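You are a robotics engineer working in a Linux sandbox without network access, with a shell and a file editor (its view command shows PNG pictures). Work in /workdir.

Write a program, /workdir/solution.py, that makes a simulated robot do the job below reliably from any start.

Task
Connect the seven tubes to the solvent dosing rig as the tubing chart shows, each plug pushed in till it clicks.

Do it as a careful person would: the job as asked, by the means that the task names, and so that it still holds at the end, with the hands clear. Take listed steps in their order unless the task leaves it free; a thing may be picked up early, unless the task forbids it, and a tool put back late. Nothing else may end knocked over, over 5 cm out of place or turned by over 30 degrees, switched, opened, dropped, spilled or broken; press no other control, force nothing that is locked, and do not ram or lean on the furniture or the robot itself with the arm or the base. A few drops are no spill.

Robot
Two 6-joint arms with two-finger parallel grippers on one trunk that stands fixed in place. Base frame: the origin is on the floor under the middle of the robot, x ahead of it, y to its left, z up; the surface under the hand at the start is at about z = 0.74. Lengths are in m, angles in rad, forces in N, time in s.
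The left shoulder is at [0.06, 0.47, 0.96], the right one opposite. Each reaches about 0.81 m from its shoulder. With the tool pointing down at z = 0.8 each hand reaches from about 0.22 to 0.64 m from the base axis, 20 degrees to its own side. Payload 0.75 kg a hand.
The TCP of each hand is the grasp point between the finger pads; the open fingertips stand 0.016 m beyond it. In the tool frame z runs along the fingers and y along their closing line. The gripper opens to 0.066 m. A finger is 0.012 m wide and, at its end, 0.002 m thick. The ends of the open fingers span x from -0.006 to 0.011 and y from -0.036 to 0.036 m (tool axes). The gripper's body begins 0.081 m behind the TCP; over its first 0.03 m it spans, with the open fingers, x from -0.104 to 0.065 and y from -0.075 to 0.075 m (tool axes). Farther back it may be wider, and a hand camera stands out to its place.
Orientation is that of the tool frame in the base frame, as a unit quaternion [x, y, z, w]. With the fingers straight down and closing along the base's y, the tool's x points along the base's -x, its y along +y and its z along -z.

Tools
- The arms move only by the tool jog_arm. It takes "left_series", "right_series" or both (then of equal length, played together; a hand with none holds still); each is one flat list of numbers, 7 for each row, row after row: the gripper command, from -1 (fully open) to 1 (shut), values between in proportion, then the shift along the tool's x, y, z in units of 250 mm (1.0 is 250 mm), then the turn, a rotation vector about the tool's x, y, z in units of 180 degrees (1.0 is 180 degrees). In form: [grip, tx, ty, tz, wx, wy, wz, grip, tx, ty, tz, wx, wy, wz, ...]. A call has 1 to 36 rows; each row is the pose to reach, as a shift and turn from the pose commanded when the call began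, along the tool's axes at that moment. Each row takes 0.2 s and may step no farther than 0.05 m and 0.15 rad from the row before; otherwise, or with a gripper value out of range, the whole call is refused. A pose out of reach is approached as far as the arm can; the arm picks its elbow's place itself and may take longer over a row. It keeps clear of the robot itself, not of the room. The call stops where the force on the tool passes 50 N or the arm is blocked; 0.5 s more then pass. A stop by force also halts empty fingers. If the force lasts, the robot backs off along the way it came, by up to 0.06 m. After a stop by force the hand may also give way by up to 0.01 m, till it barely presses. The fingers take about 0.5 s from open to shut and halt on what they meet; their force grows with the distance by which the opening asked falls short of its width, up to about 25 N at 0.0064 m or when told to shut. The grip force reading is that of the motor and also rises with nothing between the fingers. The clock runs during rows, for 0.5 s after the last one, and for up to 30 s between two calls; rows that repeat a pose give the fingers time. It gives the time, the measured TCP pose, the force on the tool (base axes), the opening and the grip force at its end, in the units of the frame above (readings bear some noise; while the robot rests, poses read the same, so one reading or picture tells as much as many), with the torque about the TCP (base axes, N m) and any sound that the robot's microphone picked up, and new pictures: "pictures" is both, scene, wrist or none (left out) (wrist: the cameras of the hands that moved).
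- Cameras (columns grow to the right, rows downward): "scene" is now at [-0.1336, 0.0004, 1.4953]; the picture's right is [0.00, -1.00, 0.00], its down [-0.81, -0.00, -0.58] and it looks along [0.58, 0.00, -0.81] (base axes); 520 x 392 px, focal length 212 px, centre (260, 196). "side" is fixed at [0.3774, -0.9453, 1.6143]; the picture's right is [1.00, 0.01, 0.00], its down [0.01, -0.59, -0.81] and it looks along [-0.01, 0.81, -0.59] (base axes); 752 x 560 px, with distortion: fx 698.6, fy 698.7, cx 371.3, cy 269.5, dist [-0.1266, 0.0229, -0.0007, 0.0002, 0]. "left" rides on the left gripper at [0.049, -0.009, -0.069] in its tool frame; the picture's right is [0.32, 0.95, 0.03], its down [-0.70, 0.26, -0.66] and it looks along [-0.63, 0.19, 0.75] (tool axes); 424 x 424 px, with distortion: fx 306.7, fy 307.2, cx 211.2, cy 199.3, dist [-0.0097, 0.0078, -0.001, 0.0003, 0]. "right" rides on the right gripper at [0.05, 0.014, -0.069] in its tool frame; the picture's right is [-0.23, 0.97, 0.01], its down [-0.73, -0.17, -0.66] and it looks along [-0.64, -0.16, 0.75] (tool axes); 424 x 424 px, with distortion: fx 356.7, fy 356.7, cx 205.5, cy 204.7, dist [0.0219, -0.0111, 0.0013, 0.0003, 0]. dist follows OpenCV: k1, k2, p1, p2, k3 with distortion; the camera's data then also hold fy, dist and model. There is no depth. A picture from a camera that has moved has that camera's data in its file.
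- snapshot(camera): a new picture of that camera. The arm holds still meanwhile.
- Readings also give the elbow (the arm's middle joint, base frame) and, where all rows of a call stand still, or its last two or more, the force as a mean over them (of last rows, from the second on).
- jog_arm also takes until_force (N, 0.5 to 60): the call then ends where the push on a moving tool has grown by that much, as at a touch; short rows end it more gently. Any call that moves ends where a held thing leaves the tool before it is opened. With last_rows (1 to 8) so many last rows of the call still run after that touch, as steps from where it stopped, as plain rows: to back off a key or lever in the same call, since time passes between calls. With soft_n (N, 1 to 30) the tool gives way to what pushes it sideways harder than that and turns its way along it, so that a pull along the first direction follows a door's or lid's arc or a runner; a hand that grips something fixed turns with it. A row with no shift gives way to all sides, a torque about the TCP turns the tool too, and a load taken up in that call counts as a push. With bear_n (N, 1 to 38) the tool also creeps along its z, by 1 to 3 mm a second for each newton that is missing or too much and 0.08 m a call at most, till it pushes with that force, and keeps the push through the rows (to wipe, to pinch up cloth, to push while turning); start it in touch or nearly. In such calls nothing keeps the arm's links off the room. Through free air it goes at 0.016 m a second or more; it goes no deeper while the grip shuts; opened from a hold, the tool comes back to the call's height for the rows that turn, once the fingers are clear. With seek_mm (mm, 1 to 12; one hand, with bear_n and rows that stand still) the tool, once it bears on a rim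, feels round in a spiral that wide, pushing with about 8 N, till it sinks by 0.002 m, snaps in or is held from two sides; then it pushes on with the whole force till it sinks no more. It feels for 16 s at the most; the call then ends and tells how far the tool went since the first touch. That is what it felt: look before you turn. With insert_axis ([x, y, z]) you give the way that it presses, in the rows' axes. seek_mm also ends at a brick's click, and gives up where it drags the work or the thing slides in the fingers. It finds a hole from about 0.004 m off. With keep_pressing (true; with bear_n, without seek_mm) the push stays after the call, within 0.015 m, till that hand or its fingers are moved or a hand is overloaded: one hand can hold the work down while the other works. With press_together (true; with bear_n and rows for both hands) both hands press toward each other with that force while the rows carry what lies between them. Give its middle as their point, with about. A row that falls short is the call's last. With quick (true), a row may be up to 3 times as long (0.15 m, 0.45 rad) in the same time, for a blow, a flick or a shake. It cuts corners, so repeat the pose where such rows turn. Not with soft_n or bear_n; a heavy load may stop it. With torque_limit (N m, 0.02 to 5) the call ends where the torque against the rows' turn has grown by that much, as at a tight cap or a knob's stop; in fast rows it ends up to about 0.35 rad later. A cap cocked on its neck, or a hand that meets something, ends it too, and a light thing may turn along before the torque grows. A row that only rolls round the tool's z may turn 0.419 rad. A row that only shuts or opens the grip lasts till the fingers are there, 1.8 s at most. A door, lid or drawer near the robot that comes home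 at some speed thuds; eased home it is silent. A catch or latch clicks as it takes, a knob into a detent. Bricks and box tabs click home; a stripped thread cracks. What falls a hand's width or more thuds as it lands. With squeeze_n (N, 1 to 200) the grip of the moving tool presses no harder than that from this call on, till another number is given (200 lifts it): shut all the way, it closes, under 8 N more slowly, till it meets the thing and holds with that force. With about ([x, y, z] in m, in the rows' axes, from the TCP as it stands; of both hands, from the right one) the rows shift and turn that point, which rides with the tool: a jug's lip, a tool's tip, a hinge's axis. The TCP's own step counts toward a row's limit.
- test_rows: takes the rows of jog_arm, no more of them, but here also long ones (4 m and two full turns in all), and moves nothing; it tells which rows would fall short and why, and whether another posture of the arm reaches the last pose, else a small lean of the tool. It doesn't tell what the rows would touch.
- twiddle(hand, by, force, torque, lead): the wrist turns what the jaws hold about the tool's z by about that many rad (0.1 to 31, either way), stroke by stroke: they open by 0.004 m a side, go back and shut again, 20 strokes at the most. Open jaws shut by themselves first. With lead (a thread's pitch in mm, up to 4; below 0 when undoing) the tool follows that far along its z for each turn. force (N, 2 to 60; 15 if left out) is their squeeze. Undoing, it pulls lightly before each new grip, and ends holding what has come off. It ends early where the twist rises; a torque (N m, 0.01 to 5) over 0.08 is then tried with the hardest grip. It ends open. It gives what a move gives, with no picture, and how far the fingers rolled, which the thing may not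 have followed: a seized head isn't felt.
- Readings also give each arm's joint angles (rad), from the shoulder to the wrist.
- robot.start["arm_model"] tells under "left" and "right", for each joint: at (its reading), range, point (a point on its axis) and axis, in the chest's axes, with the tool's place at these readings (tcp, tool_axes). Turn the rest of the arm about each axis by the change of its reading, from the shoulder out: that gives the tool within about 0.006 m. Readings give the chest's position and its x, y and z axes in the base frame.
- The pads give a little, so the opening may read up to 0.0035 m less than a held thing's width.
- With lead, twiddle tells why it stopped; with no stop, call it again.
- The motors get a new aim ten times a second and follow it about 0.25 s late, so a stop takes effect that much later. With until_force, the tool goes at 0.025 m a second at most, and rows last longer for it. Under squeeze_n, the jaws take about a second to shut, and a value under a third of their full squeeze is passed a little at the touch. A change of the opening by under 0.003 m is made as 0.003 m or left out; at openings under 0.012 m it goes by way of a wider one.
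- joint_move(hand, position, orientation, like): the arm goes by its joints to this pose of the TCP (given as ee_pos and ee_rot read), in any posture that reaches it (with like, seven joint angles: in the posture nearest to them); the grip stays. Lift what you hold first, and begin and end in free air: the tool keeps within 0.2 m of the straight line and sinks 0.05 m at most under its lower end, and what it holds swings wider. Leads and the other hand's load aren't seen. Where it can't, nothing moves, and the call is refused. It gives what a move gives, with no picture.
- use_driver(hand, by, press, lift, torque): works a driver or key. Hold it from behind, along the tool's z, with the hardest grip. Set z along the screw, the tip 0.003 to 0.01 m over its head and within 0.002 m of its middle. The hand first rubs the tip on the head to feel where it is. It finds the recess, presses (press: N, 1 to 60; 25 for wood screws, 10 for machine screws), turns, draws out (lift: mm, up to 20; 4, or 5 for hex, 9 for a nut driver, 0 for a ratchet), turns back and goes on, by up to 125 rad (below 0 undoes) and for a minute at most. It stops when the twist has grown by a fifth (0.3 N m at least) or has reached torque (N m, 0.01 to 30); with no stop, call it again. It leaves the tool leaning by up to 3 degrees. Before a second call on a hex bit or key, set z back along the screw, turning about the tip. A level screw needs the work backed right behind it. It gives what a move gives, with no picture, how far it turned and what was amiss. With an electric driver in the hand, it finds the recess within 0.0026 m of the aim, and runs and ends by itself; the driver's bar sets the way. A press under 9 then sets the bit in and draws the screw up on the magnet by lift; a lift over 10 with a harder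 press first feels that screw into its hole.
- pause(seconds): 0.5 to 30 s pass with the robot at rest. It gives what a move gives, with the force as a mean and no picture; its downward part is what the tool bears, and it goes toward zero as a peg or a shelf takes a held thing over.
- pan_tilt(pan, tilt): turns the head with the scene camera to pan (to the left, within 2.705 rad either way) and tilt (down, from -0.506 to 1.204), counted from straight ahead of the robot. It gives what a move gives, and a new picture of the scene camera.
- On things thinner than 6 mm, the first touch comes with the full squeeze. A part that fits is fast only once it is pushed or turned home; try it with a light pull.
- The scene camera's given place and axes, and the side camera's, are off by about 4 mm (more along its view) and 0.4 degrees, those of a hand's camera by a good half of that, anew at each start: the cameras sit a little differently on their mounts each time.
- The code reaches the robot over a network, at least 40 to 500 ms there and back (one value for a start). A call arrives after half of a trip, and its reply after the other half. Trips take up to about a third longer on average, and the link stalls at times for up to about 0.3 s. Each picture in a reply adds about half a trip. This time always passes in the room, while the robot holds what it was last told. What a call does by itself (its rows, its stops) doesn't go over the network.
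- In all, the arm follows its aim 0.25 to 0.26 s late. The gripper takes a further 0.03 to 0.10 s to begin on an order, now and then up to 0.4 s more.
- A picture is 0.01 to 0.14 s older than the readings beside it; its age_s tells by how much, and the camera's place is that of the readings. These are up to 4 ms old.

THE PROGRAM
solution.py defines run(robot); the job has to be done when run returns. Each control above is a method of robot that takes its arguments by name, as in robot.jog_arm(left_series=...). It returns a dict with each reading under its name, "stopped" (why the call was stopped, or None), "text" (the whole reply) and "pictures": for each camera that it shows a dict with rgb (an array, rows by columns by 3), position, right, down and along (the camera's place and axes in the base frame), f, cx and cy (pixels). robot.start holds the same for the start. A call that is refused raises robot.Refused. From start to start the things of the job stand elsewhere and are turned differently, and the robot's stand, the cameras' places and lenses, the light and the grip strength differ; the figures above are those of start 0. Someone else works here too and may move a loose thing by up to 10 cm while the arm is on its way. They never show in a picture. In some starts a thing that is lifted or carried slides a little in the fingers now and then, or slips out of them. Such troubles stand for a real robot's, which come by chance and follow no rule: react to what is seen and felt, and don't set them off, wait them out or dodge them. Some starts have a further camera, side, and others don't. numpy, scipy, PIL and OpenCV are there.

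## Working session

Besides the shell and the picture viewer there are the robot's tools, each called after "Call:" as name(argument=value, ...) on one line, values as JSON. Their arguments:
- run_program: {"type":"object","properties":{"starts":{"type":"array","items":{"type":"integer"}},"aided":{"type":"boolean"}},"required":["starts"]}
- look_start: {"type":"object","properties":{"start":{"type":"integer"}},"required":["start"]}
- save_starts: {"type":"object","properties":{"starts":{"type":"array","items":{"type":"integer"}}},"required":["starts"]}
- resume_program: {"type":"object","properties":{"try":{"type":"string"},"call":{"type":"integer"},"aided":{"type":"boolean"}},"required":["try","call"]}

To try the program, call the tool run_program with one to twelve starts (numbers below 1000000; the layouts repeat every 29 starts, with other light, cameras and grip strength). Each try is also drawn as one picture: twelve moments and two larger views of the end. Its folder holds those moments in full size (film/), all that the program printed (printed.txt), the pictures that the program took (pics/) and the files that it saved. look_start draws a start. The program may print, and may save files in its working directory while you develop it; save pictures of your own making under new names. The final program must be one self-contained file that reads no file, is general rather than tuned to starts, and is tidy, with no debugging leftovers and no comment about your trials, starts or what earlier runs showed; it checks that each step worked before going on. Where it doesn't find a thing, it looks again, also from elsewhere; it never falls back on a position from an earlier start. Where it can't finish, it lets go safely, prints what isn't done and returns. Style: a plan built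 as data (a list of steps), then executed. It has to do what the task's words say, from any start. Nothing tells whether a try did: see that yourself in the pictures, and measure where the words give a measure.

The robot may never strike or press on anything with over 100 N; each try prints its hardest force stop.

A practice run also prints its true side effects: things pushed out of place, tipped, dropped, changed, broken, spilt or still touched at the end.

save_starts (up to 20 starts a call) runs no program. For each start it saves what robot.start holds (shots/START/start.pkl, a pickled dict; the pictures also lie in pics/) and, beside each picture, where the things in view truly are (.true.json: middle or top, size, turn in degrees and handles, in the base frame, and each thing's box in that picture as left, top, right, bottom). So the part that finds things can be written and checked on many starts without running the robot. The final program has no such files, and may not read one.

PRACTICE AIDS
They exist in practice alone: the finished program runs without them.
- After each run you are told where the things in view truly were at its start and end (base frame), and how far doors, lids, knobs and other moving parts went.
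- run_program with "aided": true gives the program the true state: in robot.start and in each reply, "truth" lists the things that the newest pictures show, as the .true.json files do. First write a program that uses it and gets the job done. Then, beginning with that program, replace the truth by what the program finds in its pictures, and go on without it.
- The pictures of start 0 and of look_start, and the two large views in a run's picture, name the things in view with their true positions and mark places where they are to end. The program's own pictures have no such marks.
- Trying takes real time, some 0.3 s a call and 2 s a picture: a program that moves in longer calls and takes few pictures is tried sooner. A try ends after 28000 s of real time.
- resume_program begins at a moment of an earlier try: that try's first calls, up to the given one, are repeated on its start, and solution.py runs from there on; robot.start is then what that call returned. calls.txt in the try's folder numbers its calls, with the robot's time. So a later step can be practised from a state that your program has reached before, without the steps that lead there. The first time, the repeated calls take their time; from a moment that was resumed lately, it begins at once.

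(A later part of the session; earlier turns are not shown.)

View /workdir/v/m0.png

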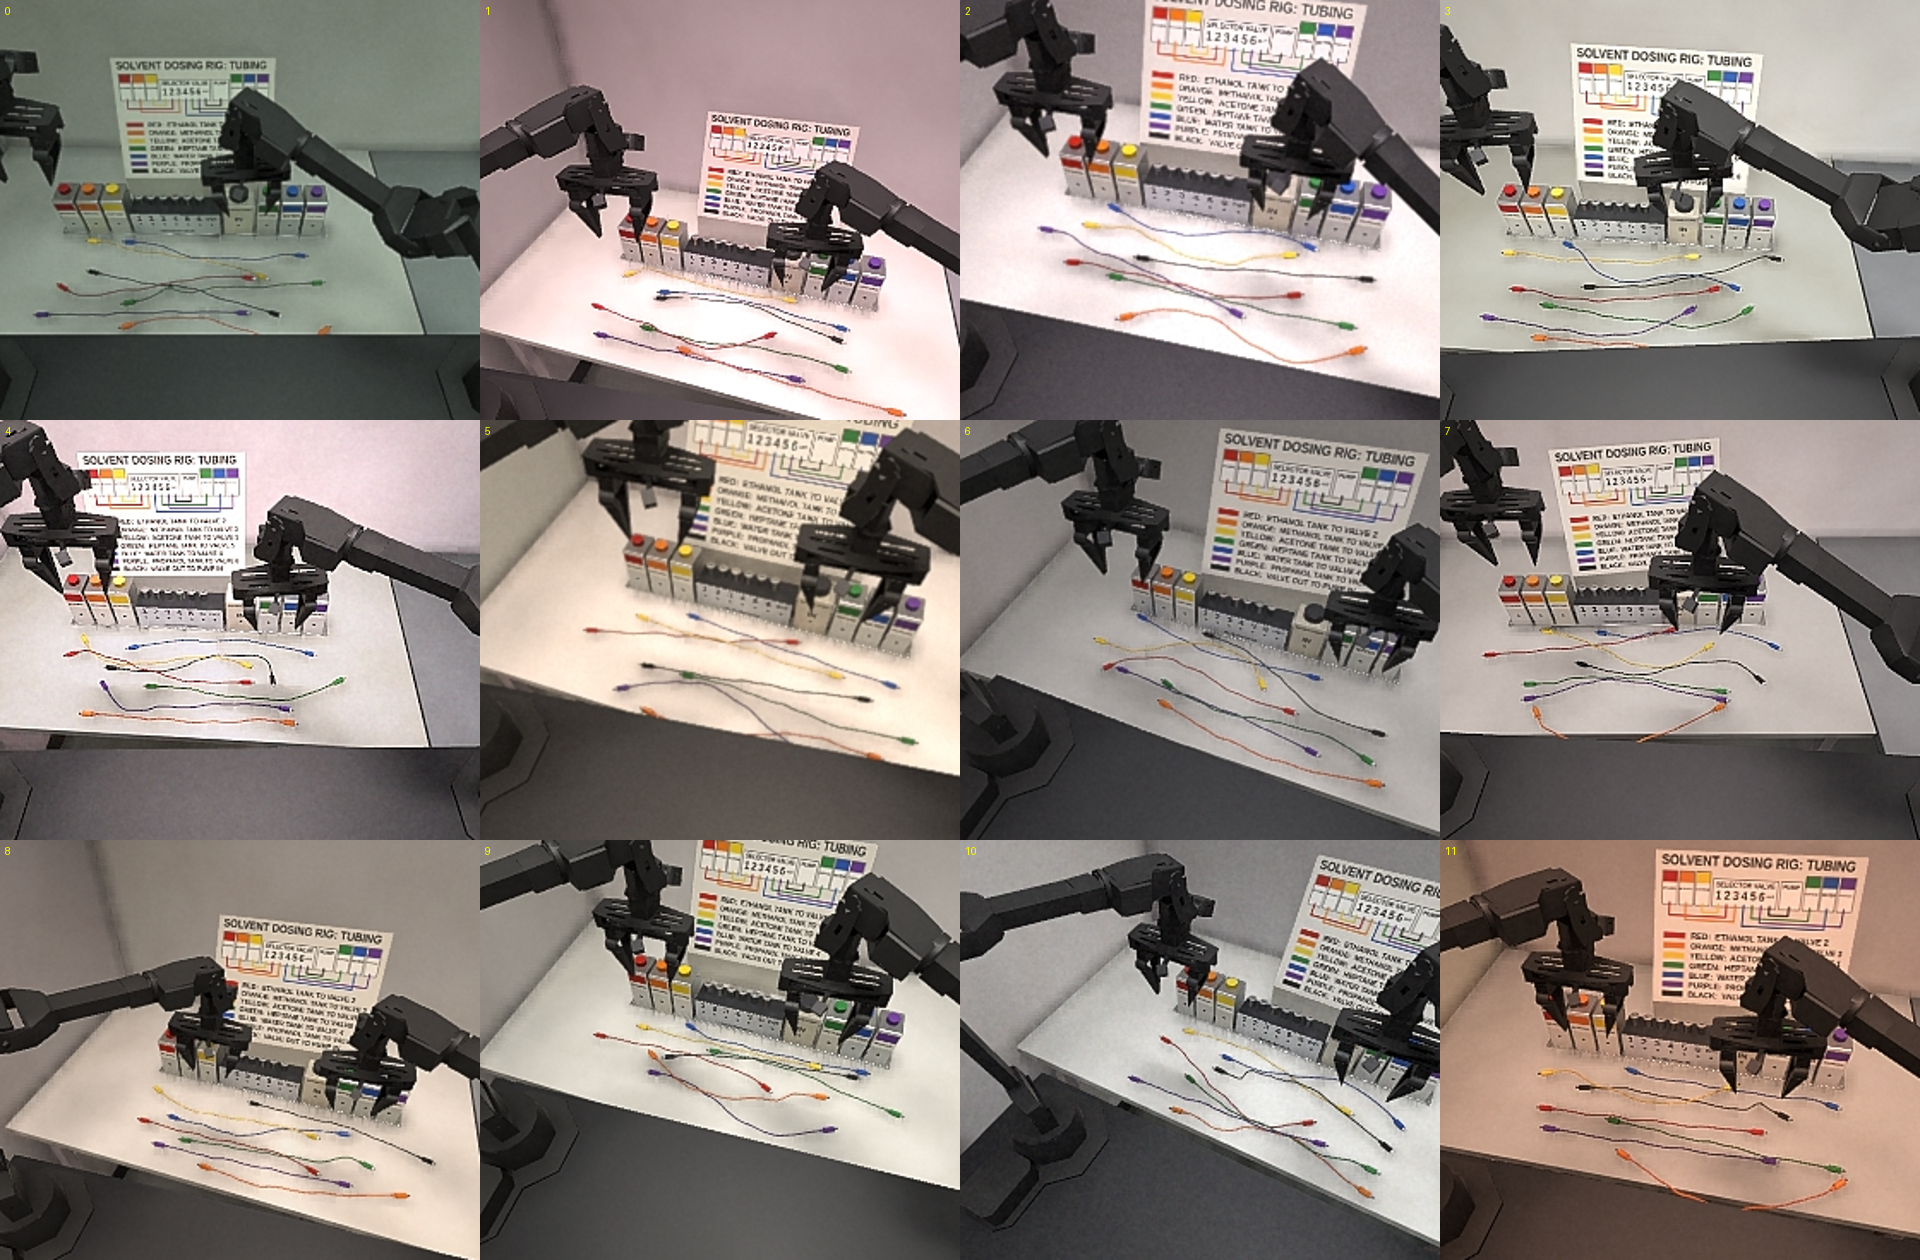

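View /workdir/v/m1.png

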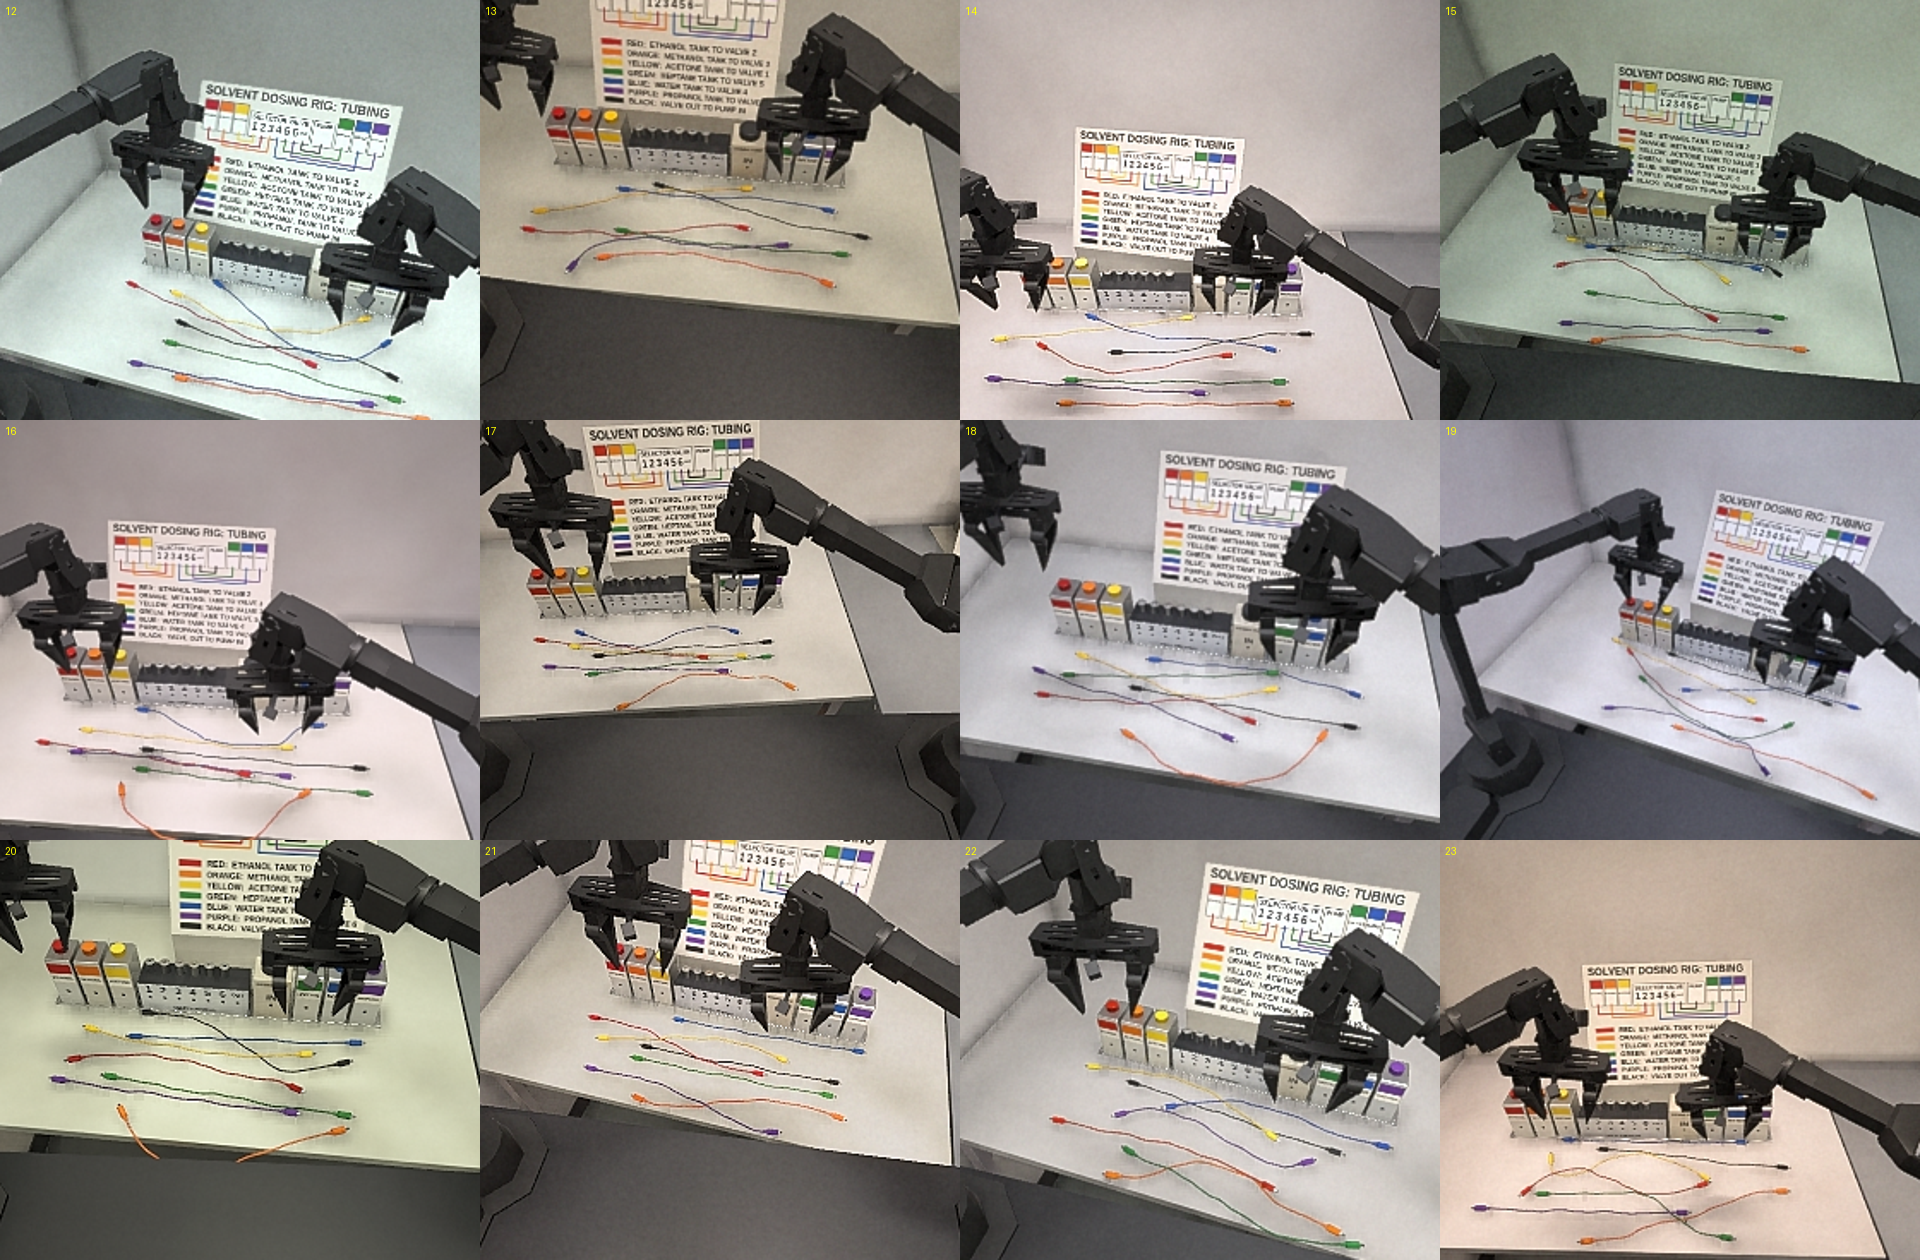

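```bash
cd /workdir; python3 -c "
import pickle,json,numpy as np
from scipy.spatial.transform import Rotation as R
np.set_printoptions(precision=3,suppress=True,linewidth=200)
for s in range(29):
    d=pickle.load(open(f'shots/{s}/start.pkl','rb'))
    P=d['pictures']
    o=f'{s:2d} sc {P[\"scene\"][\"position\"]} f{P[\"scene\"][\"f\"]:.0f} '
    for h in ['left','right']:
        Rm=R.from_quat(d[h+'_ee_rot']).as_matrix(); p=np.array(d[h+'_ee_pos'])
        c=P[h]
        o+=f'| {Rm.T@(c[\"position\"]-p)} {Rm.T@c[\"along\"]} f{c[\"f\"]:.0f} '
    print(o, d['chest position'][2], d['arm_model']['left']['point'][1], P['left']['rgb'].shape[:2], P['scene']['rgb'].shape[:2])
allp=[]
for s in range(29):
    for t in json.load(open(f'shots/{s}/pics/000_scene.true.json'))['things']:
        if 'plug' in t['name']: allp.append(t['centre']+t['size']+[t['tilt']])
allp=np.array(allp); print(allp.min(0),allp.max(0)); print(np.percentile(allp,[5,25,50,75,95],axis=0))
"
```

```text
 0 sc [-0.134  0.     1.495] f212 | [ 0.049 -0.009 -0.07 ] [-0.635  0.192  0.748] f307 | [ 0.049  0.014 -0.069] [-0.64  -0.159  0.751] f357  0.96 [0.06, 0.47, 0.0] (424, 424) (392, 520)
 1 sc [-0.126  0.014  1.508] f216 | [ 0.045 -0.014 -0.072] [-0.617  0.213  0.758] f314 | [ 0.049  0.016 -0.072] [-0.624 -0.17   0.762] f296  0.96 [0.06, 0.47, 0.0] (424, 424) (392, 520)
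 2 sc [-0.136  0.016  1.495] f258 | [ 0.052 -0.02  -0.075] [-0.539  0.169  0.825] f343 | [ 0.046  0.018 -0.071] [-0.593 -0.103  0.799] f338  0.96 [0.06, 0.47, 0.0] (424, 424) (392, 520)
 3 sc [-0.133 -0.003  1.497] f227 | [ 0.045 -0.012 -0.073] [-0.534  0.176  0.827] f305 | [ 0.05   0.009 -0.074] [-0.567 -0.179  0.804] f308  0.96 [0.06, 0.47, 0.0] (424, 424) (392, 520)
 4 sc [-0.134 -0.001  1.494] f224 | [ 0.049 -0.011 -0.075] [-0.592  0.095  0.8  ] f359 | [ 0.046  0.017 -0.068] [-0.522 -0.145  0.841] f332  0.96 [0.06, 0.47, 0.0] (424, 424) (392, 520)
 5 sc [-0.139  0.015  1.491] f244 | [ 0.053 -0.018 -0.076] [-0.553  0.089  0.828] f362 | [ 0.054  0.009 -0.069] [-0.626 -0.202  0.754] f308  0.9601 [0.06, 0.47, 0.0] (424, 424) (392, 520)
 6 sc [-0.139  0.028  1.495] f241 | [ 0.05  -0.018 -0.071] [-0.534  0.186  0.825] f313 | [ 0.049  0.008 -0.074] [-0.591 -0.225  0.775] f330  0.96 [0.06, 0.47, 0.0] (424, 424) (392, 520)
 7 sc [-0.135  0.004  1.493] f224 | [ 0.055 -0.016 -0.074] [-0.564  0.118  0.817] f346 | [ 0.055  0.014 -0.073] [-0.631 -0.107  0.769] f312  0.9602 [0.06, 0.47, 0.0] (424, 424) (392, 520)
 8 sc [-0.131  0.019  1.502] f211 | [ 0.05  -0.019 -0.073] [-0.577  0.109  0.809] f316 | [ 0.05   0.016 -0.071] [-0.522 -0.116  0.845] f306  0.96 [0.06, 0.47, 0.0] (424, 424) (392, 520)
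 9 sc [-0.142  0.017  1.488] f216 | [ 0.055 -0.01  -0.075] [-0.602  0.095  0.793] f314 | [ 0.049  0.015 -0.069] [-0.57  -0.151  0.808] f341  0.96 [0.06, 0.47, 0.0] (424, 424) (392, 520)
10 sc [-0.143  0.034  1.494] f222 | [ 0.054 -0.012 -0.072] [-0.548  0.077  0.833] f305 | [ 0.046  0.008 -0.069] [-0.602 -0.139  0.787] f317  0.9601 [0.06, 0.47, 0.0] (424, 424) (392, 520)
11 sc [-0.133  0.016  1.498] f251 | [ 0.05  -0.017 -0.072] [-0.627  0.161  0.762] f309 | [ 0.05   0.007 -0.074] [-0.619 -0.131  0.774] f370  0.9599 [0.06, 0.47, 0.0] (424, 424) (392, 520)
12 sc [-0.128  0.024  1.509] f254 | [ 0.049 -0.009 -0.071] [-0.606  0.232  0.761] f361 | [ 0.053  0.009 -0.073] [-0.62  -0.108  0.777] f332  0.9601 [0.06, 0.47, 0.0] (424, 424) (392, 520)
13 sc [-0.139  0.011  1.49 ] f252 | [ 0.05  -0.018 -0.07 ] [-0.646  0.133  0.752] f363 | [ 0.049  0.014 -0.071] [-0.53  -0.197  0.824] f323  0.9598 [0.06, 0.47, 0.0] (424, 424) (392, 520)
14 sc [-0.122  0.006  1.513] f228 | [ 0.047 -0.019 -0.077] [-0.505  0.188  0.842] f318 | [ 0.053  0.015 -0.07 ] [-0.597 -0.2    0.777] f354  0.9602 [0.06, 0.47, 0.0] (424, 424) (392, 520)
15 sc [-0.13   0.007  1.5  ] f216 | [ 0.052 -0.017 -0.076] [-0.589  0.125  0.798] f300 | [ 0.043  0.016 -0.069] [-0.627 -0.221  0.747] f302  0.9598 [0.06, 0.47, 0.0] (424, 424) (392, 520)
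16 sc [-0.125  0.008  1.508] f244 | [ 0.045 -0.015 -0.071] [-0.597  0.131  0.792] f330 | [ 0.052  0.018 -0.073] [-0.57  -0.156  0.806] f311  0.9601 [0.06, 0.47, 0.0] (424, 424) (392, 520)
17 sc [-0.139 -0.001  1.489] f198 | [ 0.046 -0.017 -0.072] [-0.559  0.148  0.816] f302 | [ 0.048  0.01  -0.068] [-0.568 -0.139  0.811] f287  0.9601 [0.06, 0.47, 0.0] (424, 424) (392, 520)
18 sc [-0.131  0.012  1.5  ] f252 | [ 0.05  -0.017 -0.072] [-0.588  0.128  0.799] f355 | [ 0.051  0.017 -0.072] [-0.552 -0.164  0.818] f320  0.9601 [0.06, 0.47, 0.0] (424, 424) (392, 520)
19 sc [-0.134  0.026  1.5  ] f200 | [ 0.047 -0.013 -0.074] [-0.562  0.084  0.823] f309 | [ 0.053  0.018 -0.073] [-0.605 -0.11   0.788] f363  0.96 [0.06, 0.47, 0.0] (424, 424) (392, 520)
20 sc [-0.137  0.004  1.492] f267 | [ 0.054 -0.016 -0.072] [-0.653  0.114  0.749] f363 | [ 0.052  0.019 -0.073] [-0.513 -0.12   0.85 ] f362  0.96 [0.06, 0.47, 0.0] (424, 424) (392, 520)
21 sc [-0.14   0.01   1.489] f220 | [ 0.045 -0.007 -0.071] [-0.562  0.147  0.814] f315 | [ 0.045  0.008 -0.069] [-0.539 -0.085  0.838] f319  0.9601 [0.06, 0.47, 0.0] (424, 424) (392, 520)
22 sc [-0.132  0.019  1.5  ] f268 | [ 0.048 -0.01  -0.074] [-0.541  0.096  0.836] f341 | [ 0.047  0.019 -0.07 ] [-0.591 -0.097  0.801] f338  0.96 [0.06, 0.47, 0.0] (424, 424) (392, 520)
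23 sc [-0.123  0.003  1.512] f221 | [ 0.054 -0.015 -0.076] [-0.569  0.089  0.817] f304 | [ 0.052  0.015 -0.069] [-0.574 -0.205  0.793] f300  0.96 [0.06, 0.47, 0.0] (424, 424) (392, 520)
24 sc [-0.127  0.004  1.505] f241 | [ 0.047 -0.013 -0.074] [-0.624  0.15   0.767] f332 | [ 0.055  0.011 -0.074] [-0.513 -0.175  0.841] f310  0.9602 [0.06, 0.47, 0.0] (424, 424) (392, 520)
25 sc [-0.134 -0.011  1.496] f218 | [ 0.046 -0.017 -0.075] [-0.61   0.217  0.762] f349 | [ 0.054  0.015 -0.074] [-0.558 -0.16   0.814] f326  0.9599 [0.06, 0.47, 0.0] (424, 424) (392, 520)
26 sc [-0.128  0.004  1.503] f246 | [ 0.05  -0.016 -0.076] [-0.562  0.169  0.809] f312 | [ 0.046  0.011 -0.07 ] [-0.583 -0.114  0.805] f286  0.9599 [0.06, 0.47, 0.0] (424, 424) (392, 520)
27 sc [-0.129  0.031  1.511] f220 | [ 0.049 -0.011 -0.07 ] [-0.532  0.082  0.843] f322 | [ 0.049  0.015 -0.071] [-0.554 -0.152  0.818] f321  0.9598 [0.06, 0.47, 0.0] (424, 424) (392, 520)
28 sc [-0.131  0.012  1.5  ] f222 | [ 0.045 -0.016 -0.07 ] [-0.528  0.143  0.837] f297 | [ 0.05   0.013 -0.074] [-0.578 -0.185  0.795] f300  0.9601 [0.06, 0.47, 0.0] (424, 424) (392, 520)
[ 0.202 -0.302  0.736  0.013  0.013  0.041 86.   ] [ 0.573  0.55   0.756  0.014  0.014  0.044 90.   ]
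[[ 0.264 -0.219  0.737  0.013  0.013  0.041 89.   ]
 [ 0.342 -0.12   0.743  0.013  0.013  0.042 90.   ]
 [ 0.406  0.135  0.748  0.013  0.013  0.043 90.   ]
 [ 0.488  0.332  0.751  0.014  0.014  0.043 90.   ]
 [ 0.537  0.458  0.755  0.014  0.014  0.044 90.   ]]
```

```bash
cd /workdir; mkdir -p dev; cat > dev/base0.py <<'EOF'
import numpy as np, pickle, time
from scipy.spatial.transform import Rotation as Rot
np.set_printoptions(precision=4, suppress=True, linewidth=200)

def tool_rot(yaw, pitch):
    d = np.array([np.cos(yaw), np.sin(yaw), 0.0]); up = np.array([0, 0, 1.0])
    z = d*np.sin(pitch) - up*np.cos(pitch); y = np.cross(up, d)
    return np.column_stack([np.cross(y, z), y, z])

LOG = []
class Arm:
    def __init__(s, robot, h):
        s.r, s.h = robot, h
        s.take(robot.start); s.cp, s.cR = s.p.copy(), s.R.copy(); s.g = -1
    def take(s, o):
        s.o = o
        s.p = np.array(o[s.h+'_ee_pos']); s.R = Rot.from_quat(o[s.h+'_ee_rot']).as_matrix()
    def rep(s, tag):
        o = s.o
        print(tag, s.h, 't', o['clock'], 'cmd', s.cp, 'err mm', np.round((s.p-s.cp)*1e3, 1), 'deg', np.round(np.degrees(Rot.from_matrix(s.R@s.cR.T).as_rotvec()), 2), 'F', o[s.h+'_wrist_force'], 'gap', o[s.h+'_finger_gap'], o[s.h+'_finger_force'], 'q', o[s.h+'_joint angles'], o['stopped'])
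        LOG.append(dict(tag=tag, h=s.h, cp=s.cp.copy(), cR=s.cR.copy(), o=o))
    def go(s, p, R, g=None, step=0.03, pics=None, hold=0, tag='go', **kw):
        if g is not None: s.g = g
        p = np.array(p, float)
        dp = s.cR.T@(p-s.cp); w = Rot.from_matrix(s.cR.T@R).as_rotvec()
        n = max(1, int(np.ceil(max(np.linalg.norm(dp)/step, np.linalg.norm(w)/0.12))))
        rows = []
        for i in list(range(1, n+1))+[n]*hold:
            rows += [s.g]+list(dp*i/n/0.25)+list(w*i/n/np.pi)
        kw[s.h+'_series'] = [float(x) for x in rows]
        if pics: kw['pictures'] = pics
        s.take(s.r.jog_arm(**kw)); s.cp, s.cR = p, R; s.rep(tag); return s.o
    def jm(s, p, R, **kw):
        s.take(s.r.joint_move(hand=s.h, position=[float(x) for x in p], orientation=[float(x) for x in Rot.from_matrix(R).as_quat()], **kw))
        s.cp, s.cR = np.array(p, float), R; s.rep('jm')
def save():
    pickle.dump(LOG, open('log.pkl', 'wb'))
D = np.radians
EOF
cat dev/base0.py - > solution.py <<'EOF'
def run(robot):
    L, R = Arm(robot, 'left'), Arm(robot, 'right')
    try:
        L.go([0.30, 0.55, 1.1], tool_rot(0, 0))
        R.go([0.30, -0.42, 1.1], tool_rot(0, 0), pics='scene')
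        print(R.o['text'])
        R.go([0.38, -0.08, 0.90], tool_rot(0, D(25)), pics='wrist')
        R.go([0.42, -0.08, 0.82], tool_rot(0, D(30)), pics='wrist')
        R.go([0.47, -0.08, 0.80], tool_rot(0, D(30)), g=0.55, pics='wrist')
        LOG.append(dict(tag='side', o=robot.snapshot(camera='side')))
        R.go([0.42, 0.1, 0.82], tool_rot(0, D(30)), pics='wrist')
        R.go([0.47, 0.1, 0.80], tool_rot(0, D(30)), pics='wrist')
        R.go([0.40, -0.1, 0.90], tool_rot(0, D(30)))
        R.go([0.356, -0.195, 0.85], tool_rot(D(-86), D(30)), g=0.1, pics='wrist')
        R.go([0.356, -0.195, 0.79], tool_rot(D(-86), D(30)), g=0.1, pics='wrist')
        LOG.append(dict(tag='side', o=robot.snapshot(camera='side')))
        R.go([0.356, -0.195, 0.745], tool_rot(D(-86), D(30)), g=0.1, pics='wrist', step=0.004, until_force=6)
        print(R.o['text'])
        R.go(R.cp, R.cR, g=1, hold=3, pics='wrist')
        print(R.o['text'])
        R.go(R.cp+[0, 0, 0.06], R.cR, pics='wrist')
        R.go([0.42, -0.12, 0.81], tool_rot(0, D(30)), pics='wrist')
        L.go([0.38, 0.3, 0.90], tool_rot(0, D(25)), pics='wrist')
        L.go([0.43, 0.3, 0.81], tool_rot(0, D(30)), pics='wrist')
        L.go([0.40, 0.15, 1.0], tool_rot(0, D(30)), pics='wrist')
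    finally:
        save()
EOF
```

```text
(no output)
```

Call:
run_program(starts=[0], aided=true)

```text
start 0: the program ran to its end; ended at 37 s after 19 calls; force stops 0; side effects: none; picture: runs/003_start0/film.png
truly, at the start (base frame, m): red tube middle [0.35, 0.201, 0.744]; red tube plug middle [0.343, 0.425, 0.746], turned -30.0 degrees; red tube plug middle [0.371, -0.027, 0.746], turned -8.0 degrees; orange tube middle [0.237, 0.025, 0.742]; orange tube plug middle [0.24, 0.25, 0.746], turned 17.0 degrees; orange tube plug middle [0.226, -0.195, 0.746], turned 34.0 degrees; yellow tube middle [0.441, 0.159, 0.742]; yellow tube plug middle [0.489, 0.385, 0.746], turned -4.0 degrees; yellow tube plug middle [0.376, -0.061, 0.746], turned -26.0 degrees; green tube middle [0.338, 0.034, 0.747]; green tube plug middle [0.301, 0.257, 0.746], turned 13.0 degrees; green tube plug middle [0.356, -0.195, 0.746], turned -176.0 degrees; blue tube middle [0.447, 0.064, 0.743]; blue tube plug middle [0.486, 0.288, 0.746], turned -4.0 degrees; blue tube plug middle [0.441, -0.164, 0.746], turned -5.0 degrees; purple tube middle [0.274, 0.22, 0.742]
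truly, at the end (base frame, m): red tube middle [0.35, 0.201, 0.744]; red tube plug middle [0.343, 0.425, 0.746], turned -30.0 degrees; orange tube middle [0.237, 0.025, 0.742]; orange tube plug middle [0.24, 0.25, 0.746], turned 17.0 degrees; orange tube plug middle [0.226, -0.195, 0.746], turned 34.0 degrees; yellow tube middle [0.441, 0.159, 0.742]; yellow tube plug middle [0.489, 0.385, 0.746], turned -4.0 degrees; yellow tube plug middle [0.376, -0.061, 0.746], turned -26.0 degrees; green tube middle [0.338, 0.034, 0.747]; green tube plug middle [0.301, 0.257, 0.746], turned 13.0 degrees; green tube plug middle [0.356, -0.195, 0.746], turned -176.0 degrees; blue tube middle [0.447, 0.064, 0.743]; blue tube plug middle [0.486, 0.288, 0.746], turned -4.0 degrees; blue tube plug middle [0.441, -0.164, 0.746], turned -5.0 degrees; purple tube middle [0.274, 0.22, 0.742]; purple tube plug middle [0.268, 0.451, 0.746], turned 2.0 degrees
0.0183, 0.4559, 1.2631]
right_ee_pos: [0.3189, -0.2241, 0.7639]
right_ee_rot: [0.658, 0.711, -0.166, 0.185]
right_wrist_force: [-0.3, -0.2, 1.0]
right_wrist_torque: [-0.01, 0.02, 0.01]
right_finger_gap: 0.0294
right_finger_force: 0.1
right_joint angles: [0.939, 0.639, 0.0, 1.789, -0.36, 1.131, 2.655]
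right_elbow: [0.194, -0.2869, 1.1649]
right joints allow a turn about the tool's z of: [0.349, -5.585]
chest position: [0.0001, -0.0002, 0.96]
chest axes: [[1.0, 0.0, 0.0], [0.0, 1.0, 0.0], [0.0, 0.0, 1.0]]
head pan, tilt: [0.003, 0.951]
go right t 25.8 cmd [ 0.356 -0.195  0.745] err mm [-37.7 -29.4  18.1] deg [ 1.15 -0.24  0.61] F [-1.6, -1.6, 1.3] gap 0.0 17.5 q [0.939, 0.641, 0.0, 1.789, -0.36, 1.131, 2.655] None
clock: 25.8
left_ee_pos: [0.2998, 0.5499, 1.099]
left_ee_rot: [0.0, 1.0, -0.003, 0.001]
left_wrist_force: [-0.7, -0.2, 1.3]
left_mean force: [-0.18, -0.56, 0.69]
left_wrist_torque: [-0.03, 0.06, 0.06]
left_finger_gap: 0.066
left_finger_force: 0.1
left_joint angles: [-0.326, -0.342, 0.0, 1.792, 0.005, 1.693, -0.326]
left_elbow: [0.0183, 0.4559, 1.2631]
right_ee_pos: [0.3183, -0.2244, 0.7631]
right_ee_rot: [0.657, 0.711, -0.167, 0.185]
right_wrist_force: [-1.6, -1.6, 1.3]
right_mean force: [-1.13, -1.5, 1.34]
right_wrist_torque: [0.02, -0.05, 0.08]
right_finger_gap: 0.0
right_finger_force: 17.5
right_joint angles: [0.939, 0.641, 0.0, 1.789, -0.36, 1.131, 2.655]
right_elbow: [0.194, -0.2869, 1.1649]
right joints allow a turn about the tool's z of: [0.349, -5.585]
chest position: [0.0001, -0.0002, 0.96]
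chest axes: [[1.0, 0.0, 0.0], [0.0, 1.0, 0.0], [0.0, 0.0, 1.0]]
head pan, tilt: [0.003, 0.951]
go right t 26.9 cmd [ 0.356 -0.195  0.805] err mm [-39.8 -33.3   8.2] deg [0.05 0.37 0.18] F [0.0, 0.7, -2.0] gap 0.0 17.5 q [0.937, 0.525, 0.0, 1.789, -0.34, 1.26, 2.611] None
go right t 30.1 cmd [ 0.42 -0.12  0.81] err mm [-39.  -30.8  11.7] deg [ 0.39 -0.02 -0.13] F [1.2, 2.4, -2.9] gap 0.0 18.3 q [0.963, 0.424, 0.0, 1.941, -0.792, 0.609, 1.592] None
go left t 33.1 cmd [0.38 0.3  0.9 ] err mm [-1.8  2.4  1.2] deg [-0.05  0.4   0.22] F [-1.3, 1.1, 0.7] gap 0.066 0.1 q [0.62, -0.038, 0.0, 2.248, -0.429, 0.62, 0.935] None
go left t 34.5 cmd [0.43 0.3  0.81] err mm [-4.   0.1  1.5] deg [ 0.42  0.45 -0.24] F [-1.9, 0.8, 2.2] gap 0.066 0.1 q [0.569, 0.293, 0.0, 2.231, -1.012, 0.323, 1.489] None
go left t 36.9 cmd [0.4  0.15 1.  ] err mm [-0.9  3.9 -3. ] deg [0.35 0.2  0.45] F [-1.5, 2.5, -1.0] gap 0.066 0.2 q [0.925, 0.166, 0.0, 1.662, -0.483, 1.047, 1.119] None
```

```bash
cd /workdir; ls runs runs/003_start0 runs/003_start0/pics; grep -E '^(go|jm)' runs/003_start0/printed.txt | cut -c1-260; cat runs/003_start0/calls.txt | cut -c1-200
```

```text
runs:
003_start0

runs/003_start0:
calls.txt
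film
film.png
log.pkl
pics
printed.txt
solution.py

runs/003_start0/pics:
000_left.json
000_left.png
000_right.json
000_right.png
000_scene.json
000_scene.png
000_side.json
000_side.png
002_scene.json
002_scene.png
003_right.json
003_right.png
004_right.json
004_right.png
005_right.json
005_right.png
007_side.json
007_side.png
008_right.json
008_right.png
009_right.json
009_right.png
012_right.json
012_right.png
013_right.json
013_right.png
014_side.json
014_side.png
015_right.json
015_right.png
017_right.json
017_right.png
018_right.json
018_right.png
019_right.json
019_right.png
021_left.json
021_left.png
022_left.json
022_left.png
023_left.json
023_left.png
go left t 2.4 cmd [0.3  0.55 1.1 ] err mm [-0.4 -0.3 -0.8] deg [-0.34 -0.11  0.11] F [0.1, -0.2, 0.7] gap 0.066 0.0 q [-0.326, -0.344, 0.0, 1.792, 0.005, 1.693, -0.323] None
go right t 5.8 cmd [ 0.3  -0.42  1.1 ] err mm [ 1.1  0.3 -2.4] deg [0.92 0.11 0.  ] F [1.6, 0.1, 1.1] gap 0.066 0.0 q [0.192, -0.367, 0.0, 1.817, 0.017, 1.689, 0.194] None
go right t 9.2 cmd [ 0.38 -0.08  0.9 ] err mm [-2.3 -5.2  3.5] deg [ 0.27  0.18 -0.17] F [-2.3, -3.0, 0.5] gap 0.066 0.0 q [1.023, 0.421, 0.0, 1.578, -0.45, 0.955, 1.255] None
go right t 10.4 cmd [ 0.42 -0.08  0.82] err mm [-3.  -0.9  3.1] deg [0.19 0.2  0.17] F [0.0, -3.4, 1.4] gap 0.066 0.1 q [0.984, 0.616, 0.0, 1.574, -0.646, 0.752, 1.417] None
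go right t 11.9 cmd [ 0.47 -0.08  0.8 ] err mm [-1.3  0.3  2.7] deg [ 0.11 -0.02  0.03] F [-3.0, -2.9, 1.8] gap 0.0144 0.1 q [0.901, 0.742, 0.0, 1.41, -0.616, 0.742, 1.311] None
go right t 13.8 cmd [0.42 0.1  0.82] err mm [ 10.2 -32.3   1.5] deg [-0.14 -0.13  0.08] F [-2.8, -7.8, 1.6] gap 0.0144 0.0 q [1.107, 1.22, 0.0, 0.393, -0.483, 1.307, 1.178] None
go right t 14.7 cmd [0.47 0.1  0.8 ] err mm [-37.7 -27.1  37.4] deg [ 1.53 -0.85  0.05] F [-5.2, -9.2, 2.6] gap 0.0144 0.0 q [1.105, 1.216, 0.0, 0.353, -0.478, 1.318, 1.171] None
go right t 16.9 cmd [ 0.4 -0.1  0.9] err mm [-39.2 -30.4  12.5] deg [ 0.36  0.2  -0.02] F [1.7, 2.7, -0.5] gap 0.0144 0.0 q [1.033, 0.257, 0.0, 1.834, -0.595, 0.855, 1.388] None
go right t 20.1 cmd [ 0.356 -0.195  0.85 ] err mm [-37.9 -32.   18.1] deg [ 0.74 -0.42  0.9 ] F [-1.9, -0.5, -0.1] gap 0.0294 0.0 q [0.941, 0.408, 0.0, 1.765, -0.34, 1.377, 2.564] None
go right t 21.1 cmd [ 0.356 -0.195  0.79 ] err mm [-36.6 -28.8  21.2] deg [ 1.41 -0.48  0.59] F [0.2, 0.5, 0.9] gap 0.0294 0.0 q [0.939, 0.525, 0.0, 1.789, -0.346, 1.232, 2.613] None
go right t 24.2 cmd [ 0.356 -0.195  0.745] err mm [-37.1 -29.1  18.9] deg [ 1.25 -0.33  0.55] F [-0.3, -0.2, 1.0] gap 0.0294 0.1 q [0.939, 0.639, 0.0, 1.789, -0.36, 1.131, 2.655] None
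go right t 25.8 cmd [ 0.356 -0.195  0.745] err mm [-37.7 -29.4  18.1] deg [ 1.15 -0.24  0.61] F [-1.6, -1.6, 1.3] gap 0.0 17.5 q [0.939, 0.641, 0.0, 1.789, -0.36, 1.131, 2.655] None
go right t 26.9 cmd [ 0.356 -0.195  0.805] err mm [-39.8 -33.3   8.2] deg [0.05 0.37 0.18] F [0.0, 0.7, -2.0] gap 0.0 17.5 q [0.937, 0.525, 0.0, 1.789, -0.34, 1.26, 2.611] None
go right t 30.1 cmd [ 0.42 -0.12  0.81] err mm [-39.  -30.8  11.7] deg [ 0.39 -0.02 -0.13] F [1.2, 2.4, -2.9] gap 0.0 18.3 q [0.963, 0.424, 0.0, 1.941, -0.792, 0.609, 1.592] None
go left t 33.1 cmd [0.38 0.3  0.9 ] err mm [-1.8  2.4  1.2] deg [-0.05  0.4   0.22] F [-1.3, 1.1, 0.7] gap 0.066 0.1 q [0.62, -0.038, 0.0, 2.248, -0.429, 0.62, 0.935] None
go left t 34.5 cmd [0.43 0.3  0.81] err mm [-4.   0.1  1.5] deg [ 0.42  0.45 -0.24] F [-1.9, 0.8, 2.2] gap 0.066 0.1 q [0.569, 0.293, 0.0, 2.231, -1.012, 0.323, 1.489] None
go left t 36.9 cmd [0.4  0.15 1.  ] err mm [-0.9  3.9 -3. ] deg [0.35 0.2  0.45] F [-1.5, 2.5, -1.0] gap 0.066 0.2 q [0.925, 0.166, 0.0, 1.662, -0.483, 1.047, 1.119] None
1 2.4 s jog_arm
2 5.8 s jog_arm
3 9.2 s jog_arm
4 10.4 s jog_arm
5 11.9 s jog_arm
6 12.0 s snapshot
7 13.8 s jog_arm
8 14.7 s jog_arm
9 16.9 s jog_arm
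10 20.1 s jog_arm
11 21.1 s jog_arm
12 21.2 s snapshot
13 24.2 s jog_arm
14 25.8 s jog_arm
15 26.9 s jog_arm
16 30.1 s jog_arm
17 33.1 s jog_arm
18 34.5 s jog_arm
19 36.9 s jog_arm
```

View /workdir/runs/003_start0/film.png

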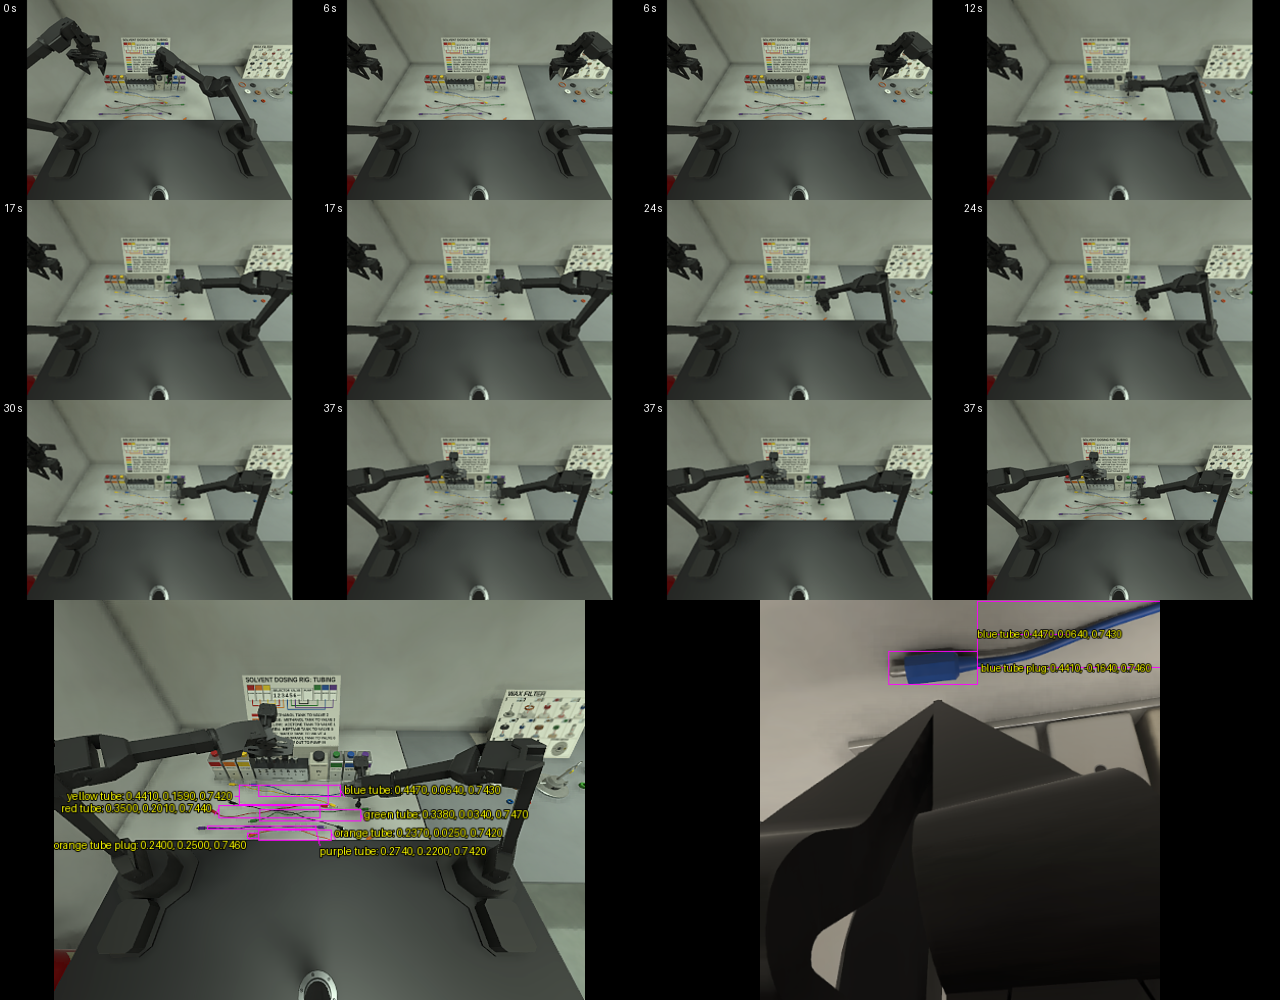

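```bash
cd /workdir; cat > dev/mont.py <<'EOF'
import sys
from PIL import Image, ImageDraw
def mont(files, out, cols=4, size=424, rot=True):
    rows=(len(files)+cols-1)//cols
    W=Image.new('RGB',(cols*size,rows*size))
    for i,f in enumerate(files):
        im=Image.open(f).convert('RGB')
        if rot and im.width==im.height: im=im.rotate(180)
        k=size/max(im.size); im=im.resize((int(im.width*k),int(im.height*k)),Image.BICUBIC)
        ImageDraw.Draw(im).text((4,4),f.split('/')[-1],fill='yellow')
        W.paste(im,((i%cols)*size,(i//cols)*size))
    W.save(out)
if __name__=='__main__':
    mont(sys.argv[4:],sys.argv[1],int(sys.argv[2]),int(sys.argv[3]))
EOF
P=runs/003_start0/pics; python3 dev/mont.py v/a.png 4 424 $P/00[34589]_right.png $P/012_right.png $P/02[123]_left.png $P/019_right.png $P/007_side.png $P/014_side.png
```

```text
(no output)
```

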